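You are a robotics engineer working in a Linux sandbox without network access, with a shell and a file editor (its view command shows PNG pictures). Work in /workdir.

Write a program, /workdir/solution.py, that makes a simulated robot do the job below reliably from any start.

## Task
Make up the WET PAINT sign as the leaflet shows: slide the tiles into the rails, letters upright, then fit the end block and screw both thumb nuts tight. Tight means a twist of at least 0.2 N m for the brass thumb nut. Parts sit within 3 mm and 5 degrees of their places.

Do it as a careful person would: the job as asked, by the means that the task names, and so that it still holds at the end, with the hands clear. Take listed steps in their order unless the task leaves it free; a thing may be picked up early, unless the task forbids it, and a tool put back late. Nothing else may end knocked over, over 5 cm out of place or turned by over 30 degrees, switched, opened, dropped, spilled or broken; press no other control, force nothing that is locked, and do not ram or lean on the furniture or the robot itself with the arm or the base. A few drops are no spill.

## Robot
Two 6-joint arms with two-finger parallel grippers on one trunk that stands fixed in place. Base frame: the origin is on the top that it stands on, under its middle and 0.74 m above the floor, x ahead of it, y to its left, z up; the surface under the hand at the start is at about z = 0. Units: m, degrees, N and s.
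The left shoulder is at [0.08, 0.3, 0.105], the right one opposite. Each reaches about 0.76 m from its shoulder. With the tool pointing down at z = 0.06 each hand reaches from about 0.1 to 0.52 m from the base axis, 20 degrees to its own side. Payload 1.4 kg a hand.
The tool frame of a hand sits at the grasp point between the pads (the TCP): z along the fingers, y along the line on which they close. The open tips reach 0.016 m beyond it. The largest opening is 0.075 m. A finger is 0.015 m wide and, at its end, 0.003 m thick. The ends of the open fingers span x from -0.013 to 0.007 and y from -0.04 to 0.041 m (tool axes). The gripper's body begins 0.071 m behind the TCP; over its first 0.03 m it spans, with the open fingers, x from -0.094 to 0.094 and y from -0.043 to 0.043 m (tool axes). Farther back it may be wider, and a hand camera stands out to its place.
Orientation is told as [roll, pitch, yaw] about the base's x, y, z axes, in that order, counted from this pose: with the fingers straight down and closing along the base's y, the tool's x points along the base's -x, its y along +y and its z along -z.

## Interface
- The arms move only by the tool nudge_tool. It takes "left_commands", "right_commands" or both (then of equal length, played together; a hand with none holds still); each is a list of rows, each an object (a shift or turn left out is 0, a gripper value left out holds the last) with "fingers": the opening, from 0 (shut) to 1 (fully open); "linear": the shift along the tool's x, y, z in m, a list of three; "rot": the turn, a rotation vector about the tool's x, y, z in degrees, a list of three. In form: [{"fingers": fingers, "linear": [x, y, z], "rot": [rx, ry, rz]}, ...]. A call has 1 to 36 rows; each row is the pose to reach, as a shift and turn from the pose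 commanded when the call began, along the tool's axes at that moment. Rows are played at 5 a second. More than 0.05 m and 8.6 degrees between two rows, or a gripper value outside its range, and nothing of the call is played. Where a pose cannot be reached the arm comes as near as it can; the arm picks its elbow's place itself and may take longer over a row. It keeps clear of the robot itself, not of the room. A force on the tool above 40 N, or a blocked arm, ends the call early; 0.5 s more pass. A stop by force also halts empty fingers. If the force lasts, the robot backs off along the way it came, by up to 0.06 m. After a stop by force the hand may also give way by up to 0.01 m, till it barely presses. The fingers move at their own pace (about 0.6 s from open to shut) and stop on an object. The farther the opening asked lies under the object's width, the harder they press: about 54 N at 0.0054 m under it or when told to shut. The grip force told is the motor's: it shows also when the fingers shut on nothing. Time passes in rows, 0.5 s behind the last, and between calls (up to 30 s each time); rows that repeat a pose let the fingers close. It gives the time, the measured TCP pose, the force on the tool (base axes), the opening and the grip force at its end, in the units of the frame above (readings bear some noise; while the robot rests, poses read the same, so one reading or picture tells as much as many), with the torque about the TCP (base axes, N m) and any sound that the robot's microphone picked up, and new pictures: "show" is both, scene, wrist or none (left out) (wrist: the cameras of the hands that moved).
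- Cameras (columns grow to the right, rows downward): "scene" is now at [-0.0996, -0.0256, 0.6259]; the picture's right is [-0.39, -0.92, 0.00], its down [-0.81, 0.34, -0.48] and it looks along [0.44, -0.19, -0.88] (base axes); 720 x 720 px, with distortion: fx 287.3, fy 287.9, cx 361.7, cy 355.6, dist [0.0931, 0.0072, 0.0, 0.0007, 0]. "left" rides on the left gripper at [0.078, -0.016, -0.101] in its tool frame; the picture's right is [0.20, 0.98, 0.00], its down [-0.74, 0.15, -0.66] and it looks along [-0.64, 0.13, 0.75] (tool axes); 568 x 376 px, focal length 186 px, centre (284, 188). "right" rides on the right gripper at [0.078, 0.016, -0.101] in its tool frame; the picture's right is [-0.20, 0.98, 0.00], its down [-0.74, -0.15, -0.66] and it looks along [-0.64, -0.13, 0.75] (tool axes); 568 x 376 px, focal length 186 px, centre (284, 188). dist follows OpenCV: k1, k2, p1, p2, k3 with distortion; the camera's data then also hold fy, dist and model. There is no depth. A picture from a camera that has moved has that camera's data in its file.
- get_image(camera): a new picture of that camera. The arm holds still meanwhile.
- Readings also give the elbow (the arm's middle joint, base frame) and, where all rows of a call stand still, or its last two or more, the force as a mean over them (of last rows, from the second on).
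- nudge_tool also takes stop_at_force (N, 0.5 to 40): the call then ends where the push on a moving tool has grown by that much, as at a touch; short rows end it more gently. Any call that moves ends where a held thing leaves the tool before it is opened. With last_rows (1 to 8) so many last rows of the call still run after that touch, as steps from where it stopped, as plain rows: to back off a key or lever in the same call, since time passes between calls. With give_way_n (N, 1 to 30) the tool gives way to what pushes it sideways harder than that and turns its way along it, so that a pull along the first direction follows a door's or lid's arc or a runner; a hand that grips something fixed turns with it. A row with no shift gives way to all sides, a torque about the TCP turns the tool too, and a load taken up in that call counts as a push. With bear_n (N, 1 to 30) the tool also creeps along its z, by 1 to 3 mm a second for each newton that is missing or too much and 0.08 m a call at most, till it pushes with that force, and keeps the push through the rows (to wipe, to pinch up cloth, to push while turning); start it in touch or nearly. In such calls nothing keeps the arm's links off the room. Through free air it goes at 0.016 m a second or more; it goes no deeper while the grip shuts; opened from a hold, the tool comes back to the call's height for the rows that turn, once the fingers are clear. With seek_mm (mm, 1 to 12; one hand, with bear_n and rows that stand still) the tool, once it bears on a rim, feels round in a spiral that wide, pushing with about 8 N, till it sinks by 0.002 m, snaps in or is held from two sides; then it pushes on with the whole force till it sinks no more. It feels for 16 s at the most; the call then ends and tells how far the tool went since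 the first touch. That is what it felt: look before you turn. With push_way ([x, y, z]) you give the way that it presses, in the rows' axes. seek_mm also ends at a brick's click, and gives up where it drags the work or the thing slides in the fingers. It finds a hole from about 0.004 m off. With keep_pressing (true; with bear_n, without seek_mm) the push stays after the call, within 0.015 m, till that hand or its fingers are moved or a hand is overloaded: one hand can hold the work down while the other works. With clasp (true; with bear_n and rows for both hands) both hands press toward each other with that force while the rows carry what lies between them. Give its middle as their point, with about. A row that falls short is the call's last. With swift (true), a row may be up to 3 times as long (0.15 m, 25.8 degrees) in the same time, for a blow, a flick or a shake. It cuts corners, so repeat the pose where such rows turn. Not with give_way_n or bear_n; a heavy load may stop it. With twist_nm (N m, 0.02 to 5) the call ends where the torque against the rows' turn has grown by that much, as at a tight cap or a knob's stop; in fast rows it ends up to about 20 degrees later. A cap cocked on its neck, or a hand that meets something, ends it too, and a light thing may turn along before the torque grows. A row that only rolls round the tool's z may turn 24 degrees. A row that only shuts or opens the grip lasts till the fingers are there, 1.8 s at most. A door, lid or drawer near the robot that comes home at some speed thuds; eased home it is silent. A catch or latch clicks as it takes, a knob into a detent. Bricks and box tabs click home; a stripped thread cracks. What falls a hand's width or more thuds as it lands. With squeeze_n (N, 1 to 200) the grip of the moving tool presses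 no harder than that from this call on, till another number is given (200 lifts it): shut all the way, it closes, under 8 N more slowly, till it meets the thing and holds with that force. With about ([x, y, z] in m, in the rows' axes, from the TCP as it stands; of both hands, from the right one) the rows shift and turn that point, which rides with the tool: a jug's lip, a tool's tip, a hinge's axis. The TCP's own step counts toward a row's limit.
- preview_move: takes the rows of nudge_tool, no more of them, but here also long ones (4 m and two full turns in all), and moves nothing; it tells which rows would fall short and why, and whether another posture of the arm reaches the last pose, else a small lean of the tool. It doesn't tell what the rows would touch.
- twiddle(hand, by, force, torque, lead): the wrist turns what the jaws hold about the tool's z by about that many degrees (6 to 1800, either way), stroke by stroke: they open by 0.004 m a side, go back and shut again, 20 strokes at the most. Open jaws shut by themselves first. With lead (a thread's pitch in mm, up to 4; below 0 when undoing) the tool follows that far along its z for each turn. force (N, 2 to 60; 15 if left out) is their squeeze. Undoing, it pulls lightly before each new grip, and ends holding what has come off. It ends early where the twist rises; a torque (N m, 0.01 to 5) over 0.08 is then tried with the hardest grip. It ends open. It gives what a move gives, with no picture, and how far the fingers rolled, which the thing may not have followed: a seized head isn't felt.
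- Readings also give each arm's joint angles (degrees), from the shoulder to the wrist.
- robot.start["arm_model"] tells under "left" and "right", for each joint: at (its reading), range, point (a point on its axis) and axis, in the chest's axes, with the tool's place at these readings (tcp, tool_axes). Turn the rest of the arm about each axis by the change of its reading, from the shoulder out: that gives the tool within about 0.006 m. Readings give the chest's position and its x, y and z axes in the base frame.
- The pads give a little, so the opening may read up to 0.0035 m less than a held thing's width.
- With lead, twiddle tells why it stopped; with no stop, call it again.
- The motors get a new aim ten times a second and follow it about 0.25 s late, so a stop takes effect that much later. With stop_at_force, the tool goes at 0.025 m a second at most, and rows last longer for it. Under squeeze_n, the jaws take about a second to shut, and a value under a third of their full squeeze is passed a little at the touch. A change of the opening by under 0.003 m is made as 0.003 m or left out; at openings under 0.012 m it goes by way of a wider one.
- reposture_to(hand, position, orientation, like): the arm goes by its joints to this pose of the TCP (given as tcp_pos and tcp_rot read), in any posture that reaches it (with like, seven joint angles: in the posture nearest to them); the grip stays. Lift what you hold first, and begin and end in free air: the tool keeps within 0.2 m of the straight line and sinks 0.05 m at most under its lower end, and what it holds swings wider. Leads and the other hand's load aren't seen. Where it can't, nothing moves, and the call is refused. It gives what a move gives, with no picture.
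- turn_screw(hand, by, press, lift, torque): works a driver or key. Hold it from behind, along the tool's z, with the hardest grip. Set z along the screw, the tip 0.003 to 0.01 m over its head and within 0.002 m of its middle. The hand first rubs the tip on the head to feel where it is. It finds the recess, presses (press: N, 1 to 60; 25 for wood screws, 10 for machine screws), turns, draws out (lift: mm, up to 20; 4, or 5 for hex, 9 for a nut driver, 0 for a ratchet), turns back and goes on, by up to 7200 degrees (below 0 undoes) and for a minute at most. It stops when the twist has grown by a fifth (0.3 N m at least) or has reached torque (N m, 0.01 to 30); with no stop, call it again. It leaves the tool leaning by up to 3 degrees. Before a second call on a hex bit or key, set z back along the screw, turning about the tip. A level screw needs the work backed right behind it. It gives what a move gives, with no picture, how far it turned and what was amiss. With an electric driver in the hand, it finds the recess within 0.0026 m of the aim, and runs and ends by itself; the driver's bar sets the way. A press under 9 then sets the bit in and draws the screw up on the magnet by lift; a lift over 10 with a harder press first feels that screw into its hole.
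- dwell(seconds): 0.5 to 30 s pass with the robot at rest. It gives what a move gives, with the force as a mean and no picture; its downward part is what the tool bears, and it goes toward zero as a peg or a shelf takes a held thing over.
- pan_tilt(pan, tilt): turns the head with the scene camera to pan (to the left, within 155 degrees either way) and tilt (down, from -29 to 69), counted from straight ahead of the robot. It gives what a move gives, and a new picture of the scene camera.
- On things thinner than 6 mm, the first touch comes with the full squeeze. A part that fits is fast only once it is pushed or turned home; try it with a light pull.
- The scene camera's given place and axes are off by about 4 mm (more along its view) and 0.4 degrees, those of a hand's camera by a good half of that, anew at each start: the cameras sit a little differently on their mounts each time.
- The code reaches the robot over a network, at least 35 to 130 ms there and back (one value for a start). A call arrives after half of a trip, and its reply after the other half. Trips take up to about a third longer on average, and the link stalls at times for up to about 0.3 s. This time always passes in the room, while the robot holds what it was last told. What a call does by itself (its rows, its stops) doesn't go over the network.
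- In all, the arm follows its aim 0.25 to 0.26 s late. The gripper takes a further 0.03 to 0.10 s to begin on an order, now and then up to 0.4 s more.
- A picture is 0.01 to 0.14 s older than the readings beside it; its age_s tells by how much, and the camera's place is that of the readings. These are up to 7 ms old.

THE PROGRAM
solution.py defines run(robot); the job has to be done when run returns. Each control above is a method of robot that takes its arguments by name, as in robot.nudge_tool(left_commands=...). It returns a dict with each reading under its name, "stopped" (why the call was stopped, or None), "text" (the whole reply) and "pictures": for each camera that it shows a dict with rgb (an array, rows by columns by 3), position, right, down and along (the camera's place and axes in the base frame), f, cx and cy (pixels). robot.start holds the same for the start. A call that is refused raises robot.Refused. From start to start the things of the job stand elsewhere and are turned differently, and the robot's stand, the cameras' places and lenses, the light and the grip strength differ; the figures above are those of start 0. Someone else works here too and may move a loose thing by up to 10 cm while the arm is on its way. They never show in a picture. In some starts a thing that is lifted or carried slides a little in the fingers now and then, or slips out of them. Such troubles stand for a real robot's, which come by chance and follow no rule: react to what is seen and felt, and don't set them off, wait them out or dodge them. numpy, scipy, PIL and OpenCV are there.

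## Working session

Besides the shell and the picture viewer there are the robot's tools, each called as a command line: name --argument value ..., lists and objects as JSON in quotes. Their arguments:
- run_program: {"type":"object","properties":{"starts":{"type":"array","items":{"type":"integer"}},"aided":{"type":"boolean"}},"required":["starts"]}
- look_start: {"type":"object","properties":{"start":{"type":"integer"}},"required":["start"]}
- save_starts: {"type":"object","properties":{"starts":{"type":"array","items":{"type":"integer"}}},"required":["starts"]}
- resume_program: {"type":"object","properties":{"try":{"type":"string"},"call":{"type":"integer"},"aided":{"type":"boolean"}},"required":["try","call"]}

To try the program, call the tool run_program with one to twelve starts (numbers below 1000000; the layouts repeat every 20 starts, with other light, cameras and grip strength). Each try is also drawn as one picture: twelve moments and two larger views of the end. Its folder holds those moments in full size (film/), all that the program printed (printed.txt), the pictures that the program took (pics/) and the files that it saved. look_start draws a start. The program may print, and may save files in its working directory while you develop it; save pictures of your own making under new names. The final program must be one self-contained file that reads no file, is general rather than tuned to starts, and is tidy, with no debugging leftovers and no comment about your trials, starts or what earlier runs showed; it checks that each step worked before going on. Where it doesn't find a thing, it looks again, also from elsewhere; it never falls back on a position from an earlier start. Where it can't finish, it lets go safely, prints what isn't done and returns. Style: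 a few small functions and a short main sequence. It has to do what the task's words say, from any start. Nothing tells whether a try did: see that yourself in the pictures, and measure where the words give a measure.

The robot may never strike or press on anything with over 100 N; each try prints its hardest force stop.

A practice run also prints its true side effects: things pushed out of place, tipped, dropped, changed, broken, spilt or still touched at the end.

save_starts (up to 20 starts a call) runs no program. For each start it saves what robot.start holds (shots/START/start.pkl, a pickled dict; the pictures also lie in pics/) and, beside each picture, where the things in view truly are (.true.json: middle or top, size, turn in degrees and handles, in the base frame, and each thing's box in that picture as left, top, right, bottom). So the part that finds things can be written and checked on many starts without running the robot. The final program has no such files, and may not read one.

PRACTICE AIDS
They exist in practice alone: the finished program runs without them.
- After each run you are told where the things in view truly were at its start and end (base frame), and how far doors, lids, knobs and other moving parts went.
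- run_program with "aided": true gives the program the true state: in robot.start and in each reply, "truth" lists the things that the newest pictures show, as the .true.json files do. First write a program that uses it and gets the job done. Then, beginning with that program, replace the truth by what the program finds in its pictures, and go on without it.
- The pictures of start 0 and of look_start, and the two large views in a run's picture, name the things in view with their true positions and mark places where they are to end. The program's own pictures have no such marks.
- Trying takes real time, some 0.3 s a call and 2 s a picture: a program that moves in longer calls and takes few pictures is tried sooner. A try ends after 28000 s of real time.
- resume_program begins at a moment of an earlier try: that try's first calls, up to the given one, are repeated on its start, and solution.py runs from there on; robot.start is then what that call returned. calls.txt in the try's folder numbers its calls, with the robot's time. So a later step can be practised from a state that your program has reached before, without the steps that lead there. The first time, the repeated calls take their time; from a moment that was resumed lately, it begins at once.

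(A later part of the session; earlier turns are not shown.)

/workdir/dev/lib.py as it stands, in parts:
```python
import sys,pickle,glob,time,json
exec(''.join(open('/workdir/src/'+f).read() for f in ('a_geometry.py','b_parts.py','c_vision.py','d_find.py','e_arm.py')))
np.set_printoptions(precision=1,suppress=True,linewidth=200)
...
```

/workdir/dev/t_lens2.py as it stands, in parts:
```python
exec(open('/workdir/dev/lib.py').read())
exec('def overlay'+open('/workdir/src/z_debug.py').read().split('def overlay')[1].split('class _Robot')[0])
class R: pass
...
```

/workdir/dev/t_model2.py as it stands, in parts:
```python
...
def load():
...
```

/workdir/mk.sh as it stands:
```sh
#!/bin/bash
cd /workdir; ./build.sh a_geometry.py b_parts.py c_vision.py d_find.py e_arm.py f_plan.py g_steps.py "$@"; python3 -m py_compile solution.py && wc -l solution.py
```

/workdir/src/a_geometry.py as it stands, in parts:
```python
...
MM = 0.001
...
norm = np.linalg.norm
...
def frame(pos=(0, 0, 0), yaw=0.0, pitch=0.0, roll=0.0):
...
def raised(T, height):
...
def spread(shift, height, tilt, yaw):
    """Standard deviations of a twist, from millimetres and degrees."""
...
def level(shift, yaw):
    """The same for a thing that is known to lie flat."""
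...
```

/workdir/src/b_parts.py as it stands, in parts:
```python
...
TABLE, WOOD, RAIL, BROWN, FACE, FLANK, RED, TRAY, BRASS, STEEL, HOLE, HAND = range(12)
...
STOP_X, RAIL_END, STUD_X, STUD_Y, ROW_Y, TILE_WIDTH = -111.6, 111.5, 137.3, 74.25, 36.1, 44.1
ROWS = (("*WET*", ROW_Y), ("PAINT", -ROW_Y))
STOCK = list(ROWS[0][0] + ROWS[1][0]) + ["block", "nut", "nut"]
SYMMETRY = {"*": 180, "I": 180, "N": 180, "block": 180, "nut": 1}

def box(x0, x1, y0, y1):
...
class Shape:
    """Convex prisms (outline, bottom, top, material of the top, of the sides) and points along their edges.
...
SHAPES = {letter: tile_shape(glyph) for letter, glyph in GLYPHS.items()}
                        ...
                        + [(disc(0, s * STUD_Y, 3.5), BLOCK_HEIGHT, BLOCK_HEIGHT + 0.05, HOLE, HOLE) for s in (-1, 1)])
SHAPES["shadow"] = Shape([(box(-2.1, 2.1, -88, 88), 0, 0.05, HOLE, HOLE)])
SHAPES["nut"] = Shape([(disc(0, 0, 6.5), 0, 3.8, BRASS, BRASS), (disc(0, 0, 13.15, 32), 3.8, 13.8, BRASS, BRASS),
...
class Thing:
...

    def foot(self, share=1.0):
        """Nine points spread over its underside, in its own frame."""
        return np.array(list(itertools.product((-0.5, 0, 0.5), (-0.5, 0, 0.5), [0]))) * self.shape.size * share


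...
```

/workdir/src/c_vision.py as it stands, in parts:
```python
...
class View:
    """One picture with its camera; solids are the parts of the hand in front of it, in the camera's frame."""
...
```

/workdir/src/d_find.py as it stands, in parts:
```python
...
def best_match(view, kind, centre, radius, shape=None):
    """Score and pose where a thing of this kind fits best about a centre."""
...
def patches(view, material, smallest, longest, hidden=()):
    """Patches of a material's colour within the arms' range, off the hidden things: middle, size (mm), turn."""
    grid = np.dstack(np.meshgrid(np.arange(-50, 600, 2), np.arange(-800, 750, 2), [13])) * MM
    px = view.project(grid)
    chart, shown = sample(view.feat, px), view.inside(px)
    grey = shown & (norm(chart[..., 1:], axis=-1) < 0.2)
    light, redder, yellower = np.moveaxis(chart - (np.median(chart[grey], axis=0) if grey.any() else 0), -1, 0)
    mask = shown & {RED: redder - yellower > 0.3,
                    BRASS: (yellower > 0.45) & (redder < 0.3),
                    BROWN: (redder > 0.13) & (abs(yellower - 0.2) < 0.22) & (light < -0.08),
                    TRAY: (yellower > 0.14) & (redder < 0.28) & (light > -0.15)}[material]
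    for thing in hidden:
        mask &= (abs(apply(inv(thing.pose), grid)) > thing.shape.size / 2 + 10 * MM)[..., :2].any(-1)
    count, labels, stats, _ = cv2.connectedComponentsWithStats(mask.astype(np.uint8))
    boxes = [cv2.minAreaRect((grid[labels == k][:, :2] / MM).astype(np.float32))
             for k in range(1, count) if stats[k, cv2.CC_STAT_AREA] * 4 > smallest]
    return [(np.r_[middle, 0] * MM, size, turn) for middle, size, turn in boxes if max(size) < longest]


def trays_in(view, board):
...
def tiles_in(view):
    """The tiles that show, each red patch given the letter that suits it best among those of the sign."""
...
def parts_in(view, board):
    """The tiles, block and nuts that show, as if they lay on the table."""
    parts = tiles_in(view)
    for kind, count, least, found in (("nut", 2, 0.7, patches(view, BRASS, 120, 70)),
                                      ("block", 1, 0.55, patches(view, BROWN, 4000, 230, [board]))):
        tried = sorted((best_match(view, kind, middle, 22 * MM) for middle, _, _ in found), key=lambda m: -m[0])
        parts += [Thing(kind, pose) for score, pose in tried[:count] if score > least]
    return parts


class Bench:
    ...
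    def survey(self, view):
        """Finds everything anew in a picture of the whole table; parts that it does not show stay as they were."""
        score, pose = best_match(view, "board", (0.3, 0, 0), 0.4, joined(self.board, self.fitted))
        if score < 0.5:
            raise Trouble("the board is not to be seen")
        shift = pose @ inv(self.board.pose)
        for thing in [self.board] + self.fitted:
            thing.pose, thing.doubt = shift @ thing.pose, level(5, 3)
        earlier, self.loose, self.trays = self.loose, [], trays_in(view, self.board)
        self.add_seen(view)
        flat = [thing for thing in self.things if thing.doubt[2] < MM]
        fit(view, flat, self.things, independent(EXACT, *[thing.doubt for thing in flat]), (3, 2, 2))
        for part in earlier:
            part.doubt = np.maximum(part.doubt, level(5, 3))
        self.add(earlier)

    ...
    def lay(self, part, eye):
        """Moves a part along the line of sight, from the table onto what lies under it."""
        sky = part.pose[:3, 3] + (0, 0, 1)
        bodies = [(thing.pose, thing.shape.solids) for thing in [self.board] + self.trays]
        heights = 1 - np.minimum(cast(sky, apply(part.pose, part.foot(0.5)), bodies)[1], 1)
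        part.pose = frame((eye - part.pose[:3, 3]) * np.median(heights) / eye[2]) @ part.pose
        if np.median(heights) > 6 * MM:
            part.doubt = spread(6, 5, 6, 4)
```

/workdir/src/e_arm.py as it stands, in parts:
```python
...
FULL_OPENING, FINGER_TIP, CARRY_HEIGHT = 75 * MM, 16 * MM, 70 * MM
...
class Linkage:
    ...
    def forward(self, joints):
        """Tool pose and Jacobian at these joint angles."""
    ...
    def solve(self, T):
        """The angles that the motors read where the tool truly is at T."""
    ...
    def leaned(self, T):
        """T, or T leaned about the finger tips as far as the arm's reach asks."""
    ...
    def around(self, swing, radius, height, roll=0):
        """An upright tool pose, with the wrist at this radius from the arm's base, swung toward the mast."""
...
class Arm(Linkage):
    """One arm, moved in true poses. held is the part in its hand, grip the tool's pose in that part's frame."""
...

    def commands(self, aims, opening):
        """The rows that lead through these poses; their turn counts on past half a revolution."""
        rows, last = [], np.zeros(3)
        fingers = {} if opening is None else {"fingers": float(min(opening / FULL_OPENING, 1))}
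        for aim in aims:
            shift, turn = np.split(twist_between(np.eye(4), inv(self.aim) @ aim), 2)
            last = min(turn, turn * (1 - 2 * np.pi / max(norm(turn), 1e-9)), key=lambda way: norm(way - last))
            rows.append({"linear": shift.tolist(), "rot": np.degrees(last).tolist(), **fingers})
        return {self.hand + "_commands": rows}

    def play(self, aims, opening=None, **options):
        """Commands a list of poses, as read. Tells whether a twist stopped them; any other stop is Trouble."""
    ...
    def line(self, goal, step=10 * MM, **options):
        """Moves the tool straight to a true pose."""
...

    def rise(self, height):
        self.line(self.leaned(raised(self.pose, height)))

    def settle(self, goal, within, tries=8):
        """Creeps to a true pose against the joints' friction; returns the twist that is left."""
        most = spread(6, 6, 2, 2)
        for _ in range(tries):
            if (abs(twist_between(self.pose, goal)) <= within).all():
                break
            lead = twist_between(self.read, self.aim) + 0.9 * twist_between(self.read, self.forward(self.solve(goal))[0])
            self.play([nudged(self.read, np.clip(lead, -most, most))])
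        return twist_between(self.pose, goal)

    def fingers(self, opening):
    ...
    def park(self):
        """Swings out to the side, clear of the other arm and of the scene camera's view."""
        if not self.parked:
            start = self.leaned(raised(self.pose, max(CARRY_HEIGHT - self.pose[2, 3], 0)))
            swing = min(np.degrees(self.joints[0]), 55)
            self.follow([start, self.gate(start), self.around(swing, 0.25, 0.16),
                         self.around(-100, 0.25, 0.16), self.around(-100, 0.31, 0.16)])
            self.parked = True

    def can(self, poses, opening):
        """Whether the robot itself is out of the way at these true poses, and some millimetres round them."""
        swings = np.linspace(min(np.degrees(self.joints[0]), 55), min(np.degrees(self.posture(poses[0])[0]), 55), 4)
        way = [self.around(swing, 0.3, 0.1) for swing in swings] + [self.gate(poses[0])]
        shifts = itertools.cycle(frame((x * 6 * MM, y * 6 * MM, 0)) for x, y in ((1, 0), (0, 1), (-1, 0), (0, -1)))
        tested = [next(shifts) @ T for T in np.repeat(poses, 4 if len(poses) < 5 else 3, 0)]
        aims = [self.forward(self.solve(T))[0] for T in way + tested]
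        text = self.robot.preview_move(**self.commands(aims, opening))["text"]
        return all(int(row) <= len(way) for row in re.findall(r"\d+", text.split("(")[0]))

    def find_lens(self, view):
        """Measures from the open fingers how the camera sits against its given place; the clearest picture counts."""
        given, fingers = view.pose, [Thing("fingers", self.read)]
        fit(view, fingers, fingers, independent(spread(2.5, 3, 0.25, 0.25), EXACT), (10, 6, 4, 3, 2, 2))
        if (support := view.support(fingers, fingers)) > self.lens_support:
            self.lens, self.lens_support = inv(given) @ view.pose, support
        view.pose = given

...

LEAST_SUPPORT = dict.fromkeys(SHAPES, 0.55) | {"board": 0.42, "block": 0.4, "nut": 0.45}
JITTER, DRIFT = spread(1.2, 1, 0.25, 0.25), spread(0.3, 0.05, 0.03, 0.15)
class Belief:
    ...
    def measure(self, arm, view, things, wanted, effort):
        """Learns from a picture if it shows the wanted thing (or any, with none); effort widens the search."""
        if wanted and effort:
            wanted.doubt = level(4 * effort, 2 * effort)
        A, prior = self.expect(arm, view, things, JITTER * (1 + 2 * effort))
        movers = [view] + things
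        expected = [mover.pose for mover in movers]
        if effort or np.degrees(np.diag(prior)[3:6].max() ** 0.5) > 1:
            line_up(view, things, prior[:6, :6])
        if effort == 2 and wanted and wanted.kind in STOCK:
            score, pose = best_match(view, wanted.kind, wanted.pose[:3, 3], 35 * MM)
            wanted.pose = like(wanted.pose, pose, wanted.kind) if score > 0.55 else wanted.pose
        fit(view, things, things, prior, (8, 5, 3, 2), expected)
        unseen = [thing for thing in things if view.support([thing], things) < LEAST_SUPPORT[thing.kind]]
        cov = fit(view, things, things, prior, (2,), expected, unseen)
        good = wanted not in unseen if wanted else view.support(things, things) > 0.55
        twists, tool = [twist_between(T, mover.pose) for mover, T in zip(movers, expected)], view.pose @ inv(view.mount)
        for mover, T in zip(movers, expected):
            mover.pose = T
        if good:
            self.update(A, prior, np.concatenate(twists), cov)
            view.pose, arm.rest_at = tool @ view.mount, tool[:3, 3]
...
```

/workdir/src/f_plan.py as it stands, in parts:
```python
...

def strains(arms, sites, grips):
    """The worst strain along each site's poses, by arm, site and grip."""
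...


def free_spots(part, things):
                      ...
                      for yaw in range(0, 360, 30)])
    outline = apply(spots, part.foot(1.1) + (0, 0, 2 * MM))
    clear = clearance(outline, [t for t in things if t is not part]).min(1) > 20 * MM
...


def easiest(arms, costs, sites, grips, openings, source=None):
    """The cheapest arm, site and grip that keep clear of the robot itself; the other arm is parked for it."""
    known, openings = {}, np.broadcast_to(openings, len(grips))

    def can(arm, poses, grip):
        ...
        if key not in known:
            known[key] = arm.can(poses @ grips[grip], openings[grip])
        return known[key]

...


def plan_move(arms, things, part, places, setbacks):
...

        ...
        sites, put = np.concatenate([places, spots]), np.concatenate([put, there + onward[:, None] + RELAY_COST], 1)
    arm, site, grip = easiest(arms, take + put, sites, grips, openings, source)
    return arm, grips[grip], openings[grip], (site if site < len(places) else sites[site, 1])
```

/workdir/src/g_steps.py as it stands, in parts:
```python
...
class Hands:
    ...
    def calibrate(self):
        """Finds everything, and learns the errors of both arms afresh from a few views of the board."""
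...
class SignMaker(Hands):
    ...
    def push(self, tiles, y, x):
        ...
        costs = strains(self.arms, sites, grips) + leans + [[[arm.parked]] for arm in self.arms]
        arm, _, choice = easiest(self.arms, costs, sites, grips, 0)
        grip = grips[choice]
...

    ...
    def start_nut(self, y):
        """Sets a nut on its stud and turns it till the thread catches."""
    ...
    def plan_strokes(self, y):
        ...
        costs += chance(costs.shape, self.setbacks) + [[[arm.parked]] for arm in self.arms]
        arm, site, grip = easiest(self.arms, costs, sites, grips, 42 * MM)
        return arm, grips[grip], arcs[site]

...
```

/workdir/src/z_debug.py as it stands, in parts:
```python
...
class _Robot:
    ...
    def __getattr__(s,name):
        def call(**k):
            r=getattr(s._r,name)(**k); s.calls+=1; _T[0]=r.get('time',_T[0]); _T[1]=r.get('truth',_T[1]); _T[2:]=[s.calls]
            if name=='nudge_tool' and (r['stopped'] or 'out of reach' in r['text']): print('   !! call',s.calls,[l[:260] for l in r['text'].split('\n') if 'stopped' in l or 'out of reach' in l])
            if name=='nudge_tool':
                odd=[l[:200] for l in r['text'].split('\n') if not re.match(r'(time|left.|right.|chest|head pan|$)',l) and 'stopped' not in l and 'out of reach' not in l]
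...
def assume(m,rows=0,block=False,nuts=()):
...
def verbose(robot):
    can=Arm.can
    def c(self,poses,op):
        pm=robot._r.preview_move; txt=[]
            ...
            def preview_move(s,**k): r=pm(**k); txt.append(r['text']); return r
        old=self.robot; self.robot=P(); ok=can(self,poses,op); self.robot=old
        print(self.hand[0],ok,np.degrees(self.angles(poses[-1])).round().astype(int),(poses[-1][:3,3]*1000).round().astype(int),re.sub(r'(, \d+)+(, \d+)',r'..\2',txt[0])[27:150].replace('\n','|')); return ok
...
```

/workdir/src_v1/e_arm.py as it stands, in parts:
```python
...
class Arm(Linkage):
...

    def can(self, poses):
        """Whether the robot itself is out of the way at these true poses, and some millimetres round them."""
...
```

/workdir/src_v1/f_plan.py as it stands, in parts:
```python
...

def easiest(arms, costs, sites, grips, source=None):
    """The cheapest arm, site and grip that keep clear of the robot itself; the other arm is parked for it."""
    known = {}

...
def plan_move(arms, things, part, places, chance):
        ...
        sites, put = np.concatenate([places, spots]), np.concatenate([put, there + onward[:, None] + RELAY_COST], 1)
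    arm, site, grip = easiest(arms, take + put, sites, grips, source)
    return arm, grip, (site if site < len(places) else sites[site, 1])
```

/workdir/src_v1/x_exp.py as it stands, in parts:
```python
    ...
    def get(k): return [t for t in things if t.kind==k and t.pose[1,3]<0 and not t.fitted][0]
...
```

```bash
cd /workdir && python3 - <<'E'
def sub(f,a,b,n=1):
    s=open('src/'+f).read(); assert s.count(a)>=1,(f,a); open('src/'+f,'w').write(s.replace(a,b) if n==0 else s.replace(a,b,n))
sub('e_arm.py','def can(self, poses, opening):','def can(self, poses):')
sub('e_arm.py','self.commands(aims, opening))["text"]','self.commands(aims))["text"]')
sub('e_arm.py','def commands(self, aims, opening):','def commands(self, aims, opening=None):')
sub('e_arm.py','self.around(-100, 0.31, 0.16)])\n','self.around(-100, 0.31, 0.16)])\n            self.fingers(FULL_OPENING)\n')
sub('f_plan.py','grips, openings, source=None):','grips, source=None):')
sub('f_plan.py','known, openings = {}, np.broadcast_to(openings, len(grips))','known = {}')
sub('f_plan.py','poses @ grips[grip], openings[grip])','poses @ grips[grip])')
sub('f_plan.py','sites, grips, openings, source)','sites, grips, source)')
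sub('g_steps.py','sites, grips, 0)','sites, grips)')
sub('g_steps.py','sites, grips, 42 * MM)','sites, grips)')
sub('z_debug.py','def c(self,poses,op):','def c(self,poses):')
sub('z_debug.py','ok=can(self,poses,op)','ok=can(self,poses)')
sub('z_debug.py',"print('   !! call',s.calls,[l[:260] for l in r['text'].split('\\n') if 'stopped' in l or 'out of reach' in l])","print('   !! call',s.calls,[l.replace('approached as far as the arm can','')[:200] for l in r['text'].split('\\n') if 'stopped' in l or 'out of reach' in l])")
E
cat > src/z_t.py <<'E'

def _run(robot):
    m=SignMaker(robot); assume(m,2,True,[STUD_Y]); m.calibrate(); m.setbacks=1
    m.start_nut(-STUD_Y)
E
./mk.sh z_debug.py z_t.py
```

```text
1475 solution.py
```

resume_program --try "018_start43" --call 521

```text
start 43: the program ran to its end; ended at 1146 s after 75 calls; force stops 0; side effects: lb nut1 is still touched; picture: runs/023_start43/film.png
truly, at the start (base frame, m): railed sign board middle [0.3, 0.074, 0.019], turned -148.0 degrees; diamond tile middle [0.424, 0.416, 0.011], turned -88.0 degrees; letter w tile middle [0.46, -0.195, 0.011], turned -81.0 degrees; letter e tile middle [0.335, 0.503, 0.011], turned -88.0 degrees; letter t tile middle [0.252, 0.411, 0.011], turned -88.0 degrees; diamond tile middle [0.387, -0.282, 0.011], turned -81.0 degrees; letter p tile middle [0.249, 0.501, 0.011], turned -88.0 degrees; letter a tile middle [0.472, -0.269, 0.011], turned -81.0 degrees; letter i tile middle [0.421, 0.506, 0.011], turned -88.0 degrees; letter n tile middle [0.338, 0.413, 0.011], turned -88.0 degrees; letter t tile middle [0.375, -0.208, 0.011], turned -81.0 degrees; end block middle [0.428, -0.354, 0.01], turned -81.0 degrees; brass thumb nut middle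 [0.253, -0.116, 0.007], turned 81.0 degrees; brass thumb nut middle [0.069, -0.171, 0.007], turned -136.0 degrees; end block tray middle [0.387, -0.285, 0.007], turned -81.0 degrees; tile tray middle [0.336, 0.458, 0.007], turned -88.0 degrees
truly, at the end (base frame, m): railed sign board middle [0.3, 0.074, 0.019], turned -148.0 degrees; diamond tile middle [0.245, -0.003, 0.021], turned -148.0 degrees; letter w tile middle [0.357, 0.067, 0.021], turned -148.0 degrees; letter e tile middle [0.319, 0.044, 0.021], turned -148.0 degrees; letter t tile middle [0.207, 0.059, 0.021], turned -148.0 degrees; diamond tile middle [0.394, 0.09, 0.021], turned -148.0 degrees; letter p tile middle [0.356, 0.152, 0.021], turned -148.0 degrees; letter a tile middle [0.319, 0.129, 0.021], turned -148.0 degrees; letter i tile middle [0.281, 0.106, 0.021], turned -148.0 degrees; letter n tile middle [0.244, 0.083, 0.021], turned -148.0 degrees; letter t tile middle [0.282, 0.021, 0.021], turned -148.0 degrees; end block middle [0.184, 0.003, 0.02], turned 32.0 degrees; brass thumb nut middle [0.069, -0.172, 0.007], turned -136.0 degrees; end block tray middle [0.387, -0.285, 0.007], turned -81.0 degrees; tile tray middle [0.336, 0.458, 0.007], turned -88.0 degrees; orange t-shirt middle [0.297, -0.54, 0.035], its own corners (two of the hem, then the upper outer ends) [[0.216, -0.535, 0.002], [0.292, -0.517, 0.001], [0.313, -0.638, 0.001], [0.236, -0.467, 0.003]], the middle of its top edge [0.389, -0.593, 0.002], 17% lying open
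```

```bash
cd /workdir && cat runs/023_start43/out.txt | cut -c1-170 | tail -n +10 | head -30
```

```text
 plan nut [  68. -174.    0.] right turn -120 lean 8 relay [ 260. -100.] 120 calls 42
 L8 c68 r [-2.6 -1.2 -1.   0.   0.  -0.1] >nut:0.88
 L9 c70 r [ 0.5 -0.8 -0.1 -0.  -0.1 -0.1] >nut:0.84
   !! call 75 ["right hand out of reach, : row 2 (row 2: the arm would meet the robot's body; short by 0.009 m and 0.0 degrees)", "stopped in row 2 (right hand): the arm 
   !! odd 75 ['stops so far: 1']
Traceback (most recent call last):
  File "solution.py", line 1455, in run
    try: _run(_Robot(robot))
         ~~~~^^^^^^^^^^^^^^^
  File "solution.py", line 1475, in _run
    m.start_nut(-STUD_Y)
    ~~~~~~~~~~~^^^^^^^^^
  File "solution.py", line 1269, in start_nut
    arm, _, place = self.fetch(nut, places)
                    ~~~~~~~~~~^^^^^^^^^^^^^
  File "solution.py", line 1092, in fetch
    self.pick(arm, part, grip, opening)
    ~~~~~~~~~^^^^^^^^^^^^^^^^^^^^^^^^^^
  File "solution.py", line 1067, in pick
    arm.rise(15 * MM)
    ~~~~~~~~^^^^^^^^^
  File "solution.py", line 760, in rise
    self.line(self.leaned(raised(self.pose, height)))
    ~~~~~~~~~^^^^^^^^^^^^^^^^^^^^^^^^^^^^^^^^^^^^^^^^
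  File "solution.py", line 757, in line
    return self.follow([nudged(self.pose, twist * k / count) for k in range(1, count + 1)], **options)
           ~~~~~~~~~~~^^^^^^^^^^^^^^^^^^^^^^^^^^^^^^^^^^^^^^^^^^^^^^^^^^^^^^^^^^^^^^^^^^^^^^^^^^^^^^^^
  File "solution.py", line 751, in follow
    return self.play(aims, **options)
           ~~~~~~~~~^^^^^^^^^^^^^^^^^
```

```bash
cd /workdir && python3 - <<'E'
import pickle
C=pickle.load(open('runs/023_start43/calls.pkl','rb'))
for n,k,t in C[-4:]:
    d=dict(l.split(': ',1) for l in t.split('\n') if ': ' in l); h='right'
    print(n,len(k.get('right_commands',[])),d[h+'_tcp_pos'],d[h+'_tcp_rot'],d[h+'_joint angles'],d[h+'_contact_force'],d[h+'_grip_width'])
print([l for l in t.split('\n') if 'stop' in l])
E
```

```text
72 3 [0.0846, -0.1912, 0.0323] [0.8, 14.1, 56.9] [67.9, -8.1, 0.0, 138.2, 63.7, 86.5, 10.7] [-0.1, -0.1, 2.1] 0.075
73 1 [0.0834, -0.1921, 0.0312] [0.7, 14.5, 57.3] [68.4, -7.9, 0.0, 138.4, 63.6, 86.6, 10.8] [1.5, -0.1, 1.6] 0.075
74 1 [0.0832, -0.1924, 0.0314] [0.7, 14.6, 57.3] [68.4, -7.8, 0.0, 138.4, 63.7, 86.5, 10.7] [0.9, 0.2, 0.7] 0.0252
75 2 [0.0833, -0.1925, 0.0315] [0.7, 14.6, 57.4] [68.4, -7.8, 0.0, 138.4, 63.7, 86.5, 10.6] [-0.4, 0.6, 1.0] 0.0252
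['stops so far: 1', "stopped in row 2 (right hand): the arm was blocked (arm near the robot's body); the commanded pose is now the measured one"]
```

```bash
cd /workdir && tail -3 runs/023_start43/calls.txt; cat > src/z_t.py <<'E'

def _run(robot):
    a=Arm(robot,'right')
    def pv(d): print(d,robot._r.preview_move(**a.commands([frame(np.array(d)*MM)@a.aim]))['text'][:200])
    for d in((0,0,10),(0,0,40),(0,5,0),(0,10,0),(0,20,0),(0,20,5),(0,30,10),(20,0,0),(15,15,3),(-20,0,0)): pv(d)
    try: a.play([frame((0.002*k,0.005*k,0.001*k))@a.aim for k in range(1,6)])
    except Trouble as e: print(e)
    print(a.read[:3,3]*1000)
    try: a.play([frame((0,0,0.005*k))@a.aim for k in range(1,6)])
    except Trouble as e: print(e)
    print(a.read[:3,3]*1000)
E
./mk.sh z_debug.py z_t.py
```

```text
594 1143.6 s nudge_tool
595 1144.9 s nudge_tool
596 1145.7 s nudge_tool
1482 solution.py
```

resume_program --try "023_start43" --call 595

```text
start 43: the program ran to its end; ended at 1149 s after 12 calls; force stops 0; side effects: lb nut1 is still touched; picture: runs/024_start43/film.png
truly, at the start (base frame, m): railed sign board middle [0.3, 0.074, 0.019], turned -148.0 degrees; diamond tile middle [0.424, 0.416, 0.011], turned -88.0 degrees; letter w tile middle [0.46, -0.195, 0.011], turned -81.0 degrees; letter e tile middle [0.335, 0.503, 0.011], turned -88.0 degrees; letter t tile middle [0.252, 0.411, 0.011], turned -88.0 degrees; diamond tile middle [0.387, -0.282, 0.011], turned -81.0 degrees; letter p tile middle [0.249, 0.501, 0.011], turned -88.0 degrees; letter a tile middle [0.472, -0.269, 0.011], turned -81.0 degrees; letter i tile middle [0.421, 0.506, 0.011], turned -88.0 degrees; letter n tile middle [0.338, 0.413, 0.011], turned -88.0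 degrees; letter t tile middle [0.375, -0.208, 0.011], turned -81.0 degrees; end block middle [0.428, -0.354, 0.01], turned -81.0 degrees; brass thumb nut middle [0.253, -0.116, 0.007], turned 81.0 degrees; brass thumb nut middle [0.069, -0.171, 0.007], turned -136.0 degrees; end block tray middle [0.387, -0.285, 0.007], turned -81.0 degrees; tile tray middle [0.336, 0.458, 0.007], turned -88.0 degrees
truly, at the end (base frame, m): railed sign board middle [0.3, 0.074, 0.019], turned -148.0 degrees; diamond tile middle [0.245, -0.003, 0.021], turned -148.0 degrees; letter w tile middle [0.357, 0.067, 0.021], turned -148.0 degrees; letter e tile middle [0.319, 0.044, 0.021], turned -148.0 degrees; letter t tile middle [0.207, 0.059, 0.021], turned -148.0 degrees; diamond tile middle [0.394, 0.09, 0.021], turned -148.0 degrees; letter p tile middle [0.356, 0.152, 0.021], turned -148.0 degrees; letter a tile middle [0.319, 0.129, 0.021], turned -148.0 degrees; letter i tile middle [0.281, 0.106, 0.021], turned -148.0 degrees; letter n tile middle [0.244, 0.083, 0.021], turned -148.0 degrees; letter t tile middle [0.282, 0.021, 0.021], turned -148.0 degrees; end block middle [0.184, 0.003, 0.02], turned 32.0 degrees; brass thumb nut middle [0.078, -0.146, 0.033], turned -136.0 degrees; end block tray middle [0.387, -0.285, 0.007], turned -81.0 degrees; tile tray middle [0.336, 0.458, 0.007], turned -88.0 degrees
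```

```bash
cd /workdir && cat runs/024_start43/out.txt | cut -c1-220 | head -30
```

```text
(0, 0, 10) right hand would fall short: row 1 (row 1: the arm would meet the robot's body; short by 0.009 m and 0.0 degrees; no clear posture reaches the last pose from here; it does with the tool turned by [3.0
(0, 0, 40) right hand would fall short: row 1 (row 1: the arm would meet the robot's body; short by 0.039 m and 0.0 degrees; another posture of the arm reaches the last pose)
(0, 5, 0) every row is in reach
(0, 10, 0) every row is in reach
(0, 20, 0) every row is in reach
(0, 20, 5) every row is in reach
(0, 30, 10) every row is in reach
(20, 0, 0) every row is in reach
(15, 15, 3) every row is in reach
(-20, 0, 0) right hand would fall short: row 1 (row 1: the arm would meet the robot's body; short by 0.02 m and 0.0 degrees; no clear posture reaches the last pose from here)
[  91.4 -166.8   35.9]
[  92.5 -167.    58.3]
END t=1149 calls 2 real 3
```

```bash
cd /workdir && python3 - <<'E'
def sub(f,a,b,n=1):
    s=open('src/'+f).read(); assert s.count(a)>=1,(f,a); open('src/'+f,'w').write(s.replace(a,b) if n==0 else s.replace(a,b,n))
def cut(f,a,b,new):
    s=open('src/'+f).read(); i=s.index(a); j=s.index(b,i) if b else len(s); open('src/'+f,'w').write(s[:i]+new+s[j:])
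cut('e_arm.py','    def rise(','    def settle','''    def rise(self, height):
        """Lifts the hand; where the robot bars that, next to the arm's own foot, it first slides outward."""
        outward = self.read[:2, 3] - self.base
        if norm(outward) < 0.16 and self.short_rows([self.leaned(raised(self.pose, height))]):
            self.line(frame((*outward / norm(outward) * 25 * MM, 4 * MM)) @ self.pose)
        self.line(self.leaned(raised(self.pose, height)))

''')
cut('e_arm.py','        aims = [self.forward(self.solve(T))[0] for T in way + tested]','    def find_lens','''        return all(row <= len(way) for row in self.short_rows(way + tested))

''')
sub('e_arm.py','    def can(','''    def short_rows(self, poses):
        """The numbers of those true poses, taken in turn, that the robot says it would not reach."""
        text = self.robot.preview_move(**self.commands([self.forward(self.solve(T))[0] for T in poses]))["text"]
        return [int(row) for row in re.findall(r"\\d+", text.split("(")[0])]

    def can(''')
sub('e_arm.py','{"board": 0.42, "block": 0.4, "nut": 0.45}','{"board": 0.42, "block": 0.4, "back": 0.4, "nut": 0.45}')
sub('e_arm.py','''            wanted.doubt = level(4 * effort, 2 * effort)
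''','''            wanted.doubt = spread(8, 3, 6, 4) if effort == 2 and wanted.kind in STOCK else level(4 * effort, 2 * effort)
''')
sub('b_parts.py','''SHAPES["shadow"]''','''SHAPES["back"] = Shape([(box(-22.1, 22.1, -24.1, 24.1), 2.3, 9.5, FLANK, FLANK),
                        (box(-22.1, 22.1, -29.1, 29.1), 9.5, 12.9, FACE, FLANK)], 2.5)
SHAPES["shadow"]''')
sub('b_parts.py','''["block", "nut", "nut"]
SYMMETRY = {"*": 180,''','''["block", "nut", "nut", "back"]
SYMMETRY = {"back": 180, "*": 180,''')
sub('b_parts.py','''    def foot(self, share=1.0):
        """Nine points spread over its underside, in its own frame."""
        return np.array(list(itertools.product((-0.5, 0, 0.5), (-0.5, 0, 0.5), [0]))) * self.shape.size * share
''','''    def foot(self, share, count):
        """A grid of points over this share of its underside, in its own frame."""
        steps = np.linspace(-0.5, 0.5, count)
        return np.array(list(itertools.product(steps, steps, [0]))) * self.shape.size * share
''')
sub('f_plan.py','part.foot(1.1)','part.foot(1.1, 3)')
sub('d_find.py','part.foot(0.5))','part.foot(0.8, 13))')
sub('d_find.py','''        if np.median(heights) > 6 * MM:
            part.doubt = spread(6, 5, 6, 4)''','''        if heights.max() > 6 * MM:
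            part.doubt = spread(6, 5, 8, 4)''')
sub('d_find.py','''    mask = shown & {RED: redder - yellower > 0.3,
''','''    mask = shown & {RED: redder - yellower > 0.3,
                    FACE: (light > 0.1) & (abs(redder) < 0.1) & (abs(yellower) < 0.12),
''')
sub('d_find.py','''    """The tiles, block and nuts that show, as if they lay on the table."""''','''    """The tiles, block and nuts that show, as if they lay on the table; a tile face down is a "back"."""''')
sub('d_find.py','''    for kind, count, least, found in (("nut", 2, 0.7, patches(view, BRASS, 120, 70)),
''','''    for kind, count, least, found in (("nut", 2, 0.7, patches(view, BRASS, 120, 70)),
                                      ("back", 1, 0.6, patches(view, FACE, 1300, 80, parts)),
''')
sub('d_find.py','''        earlier, self.loose, self.trays = self.loose, [], trays_in(view, self.board)
''','''        earlier = [part for part in self.loose if part.pose[2, 3] < 30 * MM and part.kind != "back"]
        self.loose, self.trays = [], trays_in(view, self.board)
''')
E
cat > dev/t_back.py <<'E'
exec(open('/workdir/dev/lib.py').read())
def load(png):
    j=json.load(open(png[:-4]+'.json')); j=j.get('camera',j) if isinstance(j.get('camera'),dict) else j; j['rgb']=cv2.imread(png)[...,::-1]; return View(j)
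for f in sys.argv[1:]:
    v=load(f); tiles=tiles_in(v); ps=patches(v,FACE,1300,80,tiles)
    print(f[-40:],len(tiles),[((m[:2]*1000).round().tolist(),np.round(s).tolist(),round(best_match(v,'back',m,22*MM)[0],2)) for m,s,_ in ps])
E
ls runs/018_start49/pics | grep scene | head -30 | tr '\n' ' '; python3 dev/t_back.py $(ls runs/018_start49/pics/*scene.png | tail -5) $(for n in $(seq 0 19); do ls shots/$n/pics/*scene.png; done)
```

```text
000_scene.json 000_scene.png 005_scene.json 005_scene.png 108_scene.json 108_scene.png 121_scene.json 121_scene.png 134_scene.json 134_scene.png 237_scene.json 237_scene.png 256_scene.json 256_scene.png 265_scene.json 265_scene.png 301_scene.json 301_scene.png 351_scene.json 351_scene.png 385_scene.json 385_scene.png runs/018_start49/pics/256_scene.png 9 [([419.0, 352.0], [69.0, 40.0], 0.69)]
runs/018_start49/pics/265_scene.png 9 [([416.0, 350.0], [69.0, 39.0], 0.68)]
runs/018_start49/pics/301_scene.png 9 [([413.0, 348.0], [69.0, 39.0], 0.69)]
runs/018_start49/pics/351_scene.png 9 [([419.0, 352.0], [70.0, 40.0], 0.68)]
runs/018_start49/pics/385_scene.png 9 [([416.0, 350.0], [70.0, 39.0], 0.68)]
shots/0/pics/000_scene.png 10 []
shots/1/pics/000_scene.png 10 []
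shots/2/pics/000_scene.png 9 []
shots/3/pics/000_scene.png 7 []
shots/4/pics/000_scene.png 9 [([-18.0, 119.0], [64.0, 64.0], 0.23)]
shots/5/pics/000_scene.png 9 []
shots/6/pics/000_scene.png 9 []
shots/7/pics/000_scene.png 8 []
shots/8/pics/000_scene.png 10 []
shots/9/pics/000_scene.png 7 []
shots/10/pics/000_scene.png 9 []
shots/11/pics/000_scene.png 9 []
shots/12/pics/000_scene.png 10 []
shots/13/pics/000_scene.png 10 []
shots/14/pics/000_scene.png 10 []
shots/15/pics/000_scene.png 10 []
shots/16/pics/000_scene.png 7 []
shots/17/pics/000_scene.png 10 []
shots/18/pics/000_scene.png 9 []
shots/19/pics/000_scene.png 10 []
```

```bash
cd /workdir && ls && wc -l src/*.py && cat mk.sh && cat src/a_geometry.py src/b_parts.py
```

```text
__pycache__
build.sh
dev
mk.sh
pics
runs
shots
solution.py
src
src_v1
start0
tmp
   85 src/a_geometry.py
  169 src/b_parts.py
  142 src/c_vision.py
  152 src/d_find.py
  351 src/e_arm.py
   94 src/f_plan.py
  379 src/g_steps.py
   18 src/x_data.py
  100 src/x_exp.py
    9 src/x_fric.py
    8 src/x_nut.py
   24 src/x_prev.py
    7 src/y_quiet.py
  112 src/z_debug.py
   41 src/z_exp.py
   11 src/z_t.py
 1702 total
#!/bin/bash
cd /workdir; ./build.sh a_geometry.py b_parts.py c_vision.py d_find.py e_arm.py f_plan.py g_steps.py "$@"; python3 -m py_compile solution.py && wc -l solution.py
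"""Makes up the WET PAINT sign: tiles into the rails, the end block onto its studs, the thumb nuts tight.

All poses are 4 x 4 matrices in the base frame. The parts are found with the scene camera and then
measured with the hand cameras, by laying their outlines on the edges of the picture. The same
measurements tell how far each hand truly is from where its motors say.
"""
import contextlib
import itertools
import re

import cv2
import numpy as np
from scipy.linalg import block_diag
from scipy.optimize import linear_sum_assignment
from scipy.spatial import ConvexHull
from scipy.spatial.transform import Rotation

MM = 0.001
inv = np.linalg.inv
norm = np.linalg.norm


class Trouble(Exception):
    """A step that did not work."""


# ---------------------------------------------------------------- poses

def frame(pos=(0, 0, 0), yaw=0.0, pitch=0.0, roll=0.0):
    T = np.eye(4)
    T[:3, :3] = Rotation.from_euler("xyz", [roll, pitch, yaw], degrees=True).as_matrix()
    T[:3, 3] = pos
    return T


def apply(T, points):
    shift = T[:3, 3] if T.ndim == 2 else T[..., None, :3, 3]
    return np.asarray(points) @ np.swapaxes(T[..., :3, :3], -1, -2) + shift


def yaw_of(T):
    return np.degrees(np.arctan2(T[1, 0], T[0, 0]))


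def tilt_of(T):
    return np.degrees(np.arccos(min(1.0, T[2, 2])))


def wrap(degrees, period=360):
    return (degrees + period / 2) % period - period / 2


def nudged(T, twist):
    """T shifted by twist[:3] and turned about its own origin by twist[3:], along the base axes."""
    out = T.copy()
    out[:3, :3] = Rotation.from_rotvec(twist[3:]).as_matrix() @ T[:3, :3]
    out[:3, 3] += twist[:3]
    return out


def twist_between(A, B):
    return np.r_[B[:3, 3] - A[:3, 3], Rotation.from_matrix(B[:3, :3] @ A[:3, :3].T).as_rotvec()]


def raised(T, height):
    return frame((0, 0, height)) @ T


def spread(shift, height, tilt, yaw):
    """Standard deviations of a twist, from millimetres and degrees."""
    return np.r_[np.array([shift, shift, height]) * MM, np.radians([tilt, tilt, yaw])]


def level(shift, yaw):
    """The same for a thing that is known to lie flat."""
    return spread(shift, 0.1, 0.05, yaw)


def independent(*spreads):
    return np.diag(np.concatenate(spreads) ** 2)


EXACT = np.full(6, 1e-6)


# ---------------------------------------------------------------- the parts (outlines in mm)

TABLE, WOOD, RAIL, BROWN, FACE, FLANK, RED, TRAY, BRASS, STEEL, HOLE, HAND = range(12)
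COLOURS = np.array([(165, 165, 160), (195, 145, 85), (50, 52, 56), (80, 50, 35), (235, 235, 232), (165, 165, 160),
                    (185, 35, 40), (220, 190, 125), (200, 150, 40), (170, 170, 175), (30, 22, 16), (45, 45, 45)], float)
DECK, RAIL_TOP, STUD_TOP, BLOCK_HEIGHT = 13.6, 20.8, 38.0, 12.0
STOP_X, RAIL_END, STUD_X, STUD_Y, ROW_Y, TILE_WIDTH = -111.6, 111.5, 137.3, 74.25, 36.1, 44.1
ROWS = (("*WET*", ROW_Y), ("PAINT", -ROW_Y))
STOCK = list(ROWS[0][0] + ROWS[1][0]) + ["block", "nut", "nut", "back"]
SYMMETRY = {"back": 180, "*": 180, "I": 180, "N": 180, "block": 180, "nut": 1}


def box(x0, x1, y0, y1):
    return [(x0, y0), (x1, y0), (x1, y1), (x0, y1)]


def disc(x, y, radius, corners=12):
    angles = np.arange(corners) * 2 * np.pi / corners
    return np.c_[x + radius * np.cos(angles), y + radius * np.sin(angles)]


def stroke(bottom_left, bottom_right, top_left, top_right):
    return [(bottom_left, -18.3), (bottom_right, -18.3), (top_right, 18.3), (top_left, 18.3)]


def stem(left, right):
    return stroke(left, right, left, right)


def with_mirror(*outlines):
    return list(outlines) + [[(-x, y) for x, y in outline] for outline in outlines]


GLYPHS = {
    "*": [[(0, 13.5), (-10.6, 0), (0, -13.5), (10.6, 0)]],
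    "W": with_mirror(stroke(7.2, 11.5, 13.4, 18.7), stroke(5.2, 10, -1.2, 2.8)),
    "E": [stem(-15, -7.5), box(-15, 13.8, 12.8, 18.3), box(-15, 12.2, -2.8, 2.8), box(-15, 14.9, -18.3, -12.8)],
    "T": [stem(-3.6, 3.6), box(-15.3, 15.3, 12.8, 18.3)],
    "P": [stem(-15.1, -7.8), [(-8, 18.3), (5, 18.3), (10.5, 16.2), (14, 12.5), (4, 12.8), (-8, 12.8)],
          [(4, 12.8), (14, 12.5), (15.2, 6.5), (7.9, 8.5)], [(7.9, 4.5), (7.9, 8.5), (15.2, 6.5), (13.6, 0), (4, 0.5)],
          [(-8, -5.3), (4, -5.3), (10, -3.5), (13.6, 0), (4, 0.5), (-8, 0.5)]],
    "A": with_mirror(stroke(9.2, 15.2, -1.2, 3.6)) + [box(-8, 8, -8.5, -3.4)],
    "I": [stem(-3.6, 3.6)],
    "N": with_mirror(stem(8.9, 15.4)) + [stroke(7.5, 15.4, -15.4, -7.5)],
}


def hull_planes(points):
    planes = ConvexHull(points).equations
    return planes[np.unique(planes.round(5), axis=0, return_index=True)[1]]


class Shape:
    """Convex prisms (outline, bottom, top, material of the top, of the sides) and points along their edges.

    A prism that tapers has two outlines.
    """

    def __init__(self, prisms, step=3.0):
        self.prisms, self.solids, points, tangents = prisms, [], [], []
        for outline, z0, z1, top, side in prisms:
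            rings = np.broadcast_to(outline, (2, *np.shape(outline)[-2:]))
            low, high = (np.c_[ring, np.full(len(ring), z)] * MM for ring, z in zip(rings, (z0, z1)))
            self.solids.append((hull_planes(np.vstack([low, high])), top, side))
            edges = list(zip(high, np.roll(high, 1, 0)))
            edges += list(zip(low, np.roll(low, 1, 0))) if z1 - z0 > 0.5 else []
            edges += list(zip(low, high)) if z1 - z0 > 3 else []
            for a, b in edges:
                count = max(1, int(norm(b - a) / MM / step))
                points += [a + (b - a) * (k + 0.5) / count for k in range(count)]
                tangents += [(b - a) / norm(b - a)] * count
        self.points, self.tangents = np.array(points), np.array(tangents)
        self.size = np.r_[2 * abs(self.points[:, :2]).max(0), self.points[:, 2].max()]


def board_shape():
    prisms = [(box(-161, 161, -88.2, 88.2), 0, DECK, WOOD, WOOD), (box(-161, STOP_X, -88.2, 88.2), DECK, 24.8, BROWN, BROWN)]
    x0, x1, x2, lead = STOP_X, RAIL_END - 9.2, RAIL_END, 3.2
    for mid, out, z0, z1 in ((6.4, 65.5, DECK, 18.1), (10.5, 61.8, 18.1, RAIL_TOP)):
        rails = [[(x0, -mid), (x1, -mid), (x2, lead - mid), (x2, mid - lead), (x1, mid), (x0, mid)]]
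        rails += [[(x0, s * out), (x1, s * out), (x2, s * (out + lead)), (x2, s * 88.3), (x0, s * 88.3)] for s in (-1, 1)]
        prisms += [(rail, z0, z1, RAIL, RAIL) for rail in rails]
    return Shape(prisms + [(disc(STUD_X, s * STUD_Y, 2.8), DECK, STUD_TOP, STEEL, STEEL) for s in (-1, 1)], 4)


def tile_shape(glyph):
    return Shape([(box(-22.1, 22.1, -29.1, 29.1), 0, 3.4, FLANK, FLANK), (box(-22.1, 22.1, -24.1, 24.1), 3.4, 10.6, FACE, FLANK)]
                 + [(outline, 10.6, 12.9, RED, RED) for outline in glyph], 2.5)


def fingers_shape():
    """The fully open fingers in the tool's frame."""
    cuts = ((-35, -39.6, 9.4, 12.7), (-20.8, -32.3, 9.4, 7.6), (-2.8, -20.4, 7.1, 4.9),
            (9.2, -11.2, 7.7, 2.5), (16.7, -3.4, 7.7, 0.3))
    prisms = []
    for side in (-1, 1):
        rings = [box(x0, x1, side * 37.5, side * (37.5 + thick)) for _, x0, x1, thick in cuts]
        prisms += [(rings[k:k + 2], cuts[k][0], cuts[k + 1][0], RAIL, RAIL) for k in range(len(cuts) - 1)]
    shape = Shape(prisms, 1.5)
    lengthwise = abs(shape.tangents[:, 2]) > 0.3
    shape.points, shape.tangents = shape.points[lengthwise], shape.tangents[lengthwise]
    return shape


SHAPES = {letter: tile_shape(glyph) for letter, glyph in GLYPHS.items()}
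SHAPES["board"], SHAPES["fingers"] = board_shape(), fingers_shape()
SHAPES["block"] = Shape([(box(-24.2, 24.2, -88, 88), 0, BLOCK_HEIGHT, BROWN, BROWN)]
                        + [(disc(0, s * STUD_Y, 3.5), BLOCK_HEIGHT, BLOCK_HEIGHT + 0.05, HOLE, HOLE) for s in (-1, 1)])
SHAPES["back"] = Shape([(box(-22.1, 22.1, -24.1, 24.1), 2.3, 9.5, FLANK, FLANK),
                        (box(-22.1, 22.1, -29.1, 29.1), 9.5, 12.9, FACE, FLANK)], 2.5)
SHAPES["shadow"] = Shape([(box(-2.1, 2.1, -88, 88), 0, 0.05, HOLE, HOLE)])
SHAPES["nut"] = Shape([(disc(0, 0, 6.5), 0, 3.8, BRASS, BRASS), (disc(0, 0, 13.15, 32), 3.8, 13.8, BRASS, BRASS),
                       (disc(0, 0, 2.9), 13.8, 13.85, HOLE, HOLE)])
SHAPES["tray"] = Shape([(box(-115, 115, -140, 140), 0, 4, TRAY, TRAY)]
                       + [(box(s * 111, s * 115, -140, 140), 4, 13, TRAY, TRAY) for s in (-1, 1)]
                       + [(box(-115, 115, s * 136, s * 140), 4, 13, TRAY, TRAY) for s in (-1, 1)], 12)


class Thing:
    """A part, where it is believed to be, and the doubt that has arisen about that since it was last measured."""

    def __init__(self, kind, pose=np.eye(4)):
        self.kind, self.shape, self.pose = kind, SHAPES[kind], pose
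        self.doubt = level(5, 3)

    def correct(self, twist):
        self.pose = nudged(self.pose, twist)

    def foot(self, share, count):
        """A grid of points over this share of its underside, in its own frame."""
        steps = np.linspace(-0.5, 0.5, count)
        return np.array(list(itertools.product(steps, steps, [0]))) * self.shape.size * share


def joined(base, parts):
    """The shape of a thing with the parts that lie on it."""
    prisms = list(base.shape.prisms)
    for part in parts:
        T = inv(base.pose) @ part.pose
        x, y, z = T[:3, 3] / MM
        prisms += [(outline @ T[:2, :2].T + (x, y), z0 + z, z1 + z, top, side)
                   for outline, z0, z1, top, side in part.shape.prisms]
    return Shape(prisms, 4)


def cast(origin, targets, bodies):
    """Material met by the ray to each target, and at which share of the way; bodies are (pose, solids)."""
    depth, stuff = np.full(len(targets), np.inf), np.full(len(targets), TABLE)
    for T, solids in bodies:
        start, rays = apply(inv(T), origin), (targets - origin) @ T[:3, :3]
        for planes, top, side in solids:
            slope = rays @ planes[:, :3].T
            t = -(planes[:, :3] @ start + planes[:, 3]) / np.where(slope == 0, 1e-12, slope)
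            enter = np.where(slope < 0, t, -np.inf)
            near = enter.max(1)
            hit = (near < np.where(slope >= 0, t, np.inf).min(1)) & (near > 0) & (near < depth)
            depth[hit] = near[hit]
            stuff[hit] = np.where(planes[enter[hit].argmax(1), 2] > 0.9, top, side)
    return stuff, depth


def clearance(points, things):
    """How far each point is at least from the things; below zero inside one."""
    gap = np.full(points.shape[:-1], np.inf)
    for thing in things:
        own = apply(inv(thing.pose), points)
        for planes, _, _ in thing.shape.solids:
            gap = np.minimum(gap, (own @ planes[:, :3].T + planes[:, 3]).max(-1))
    return gap
```

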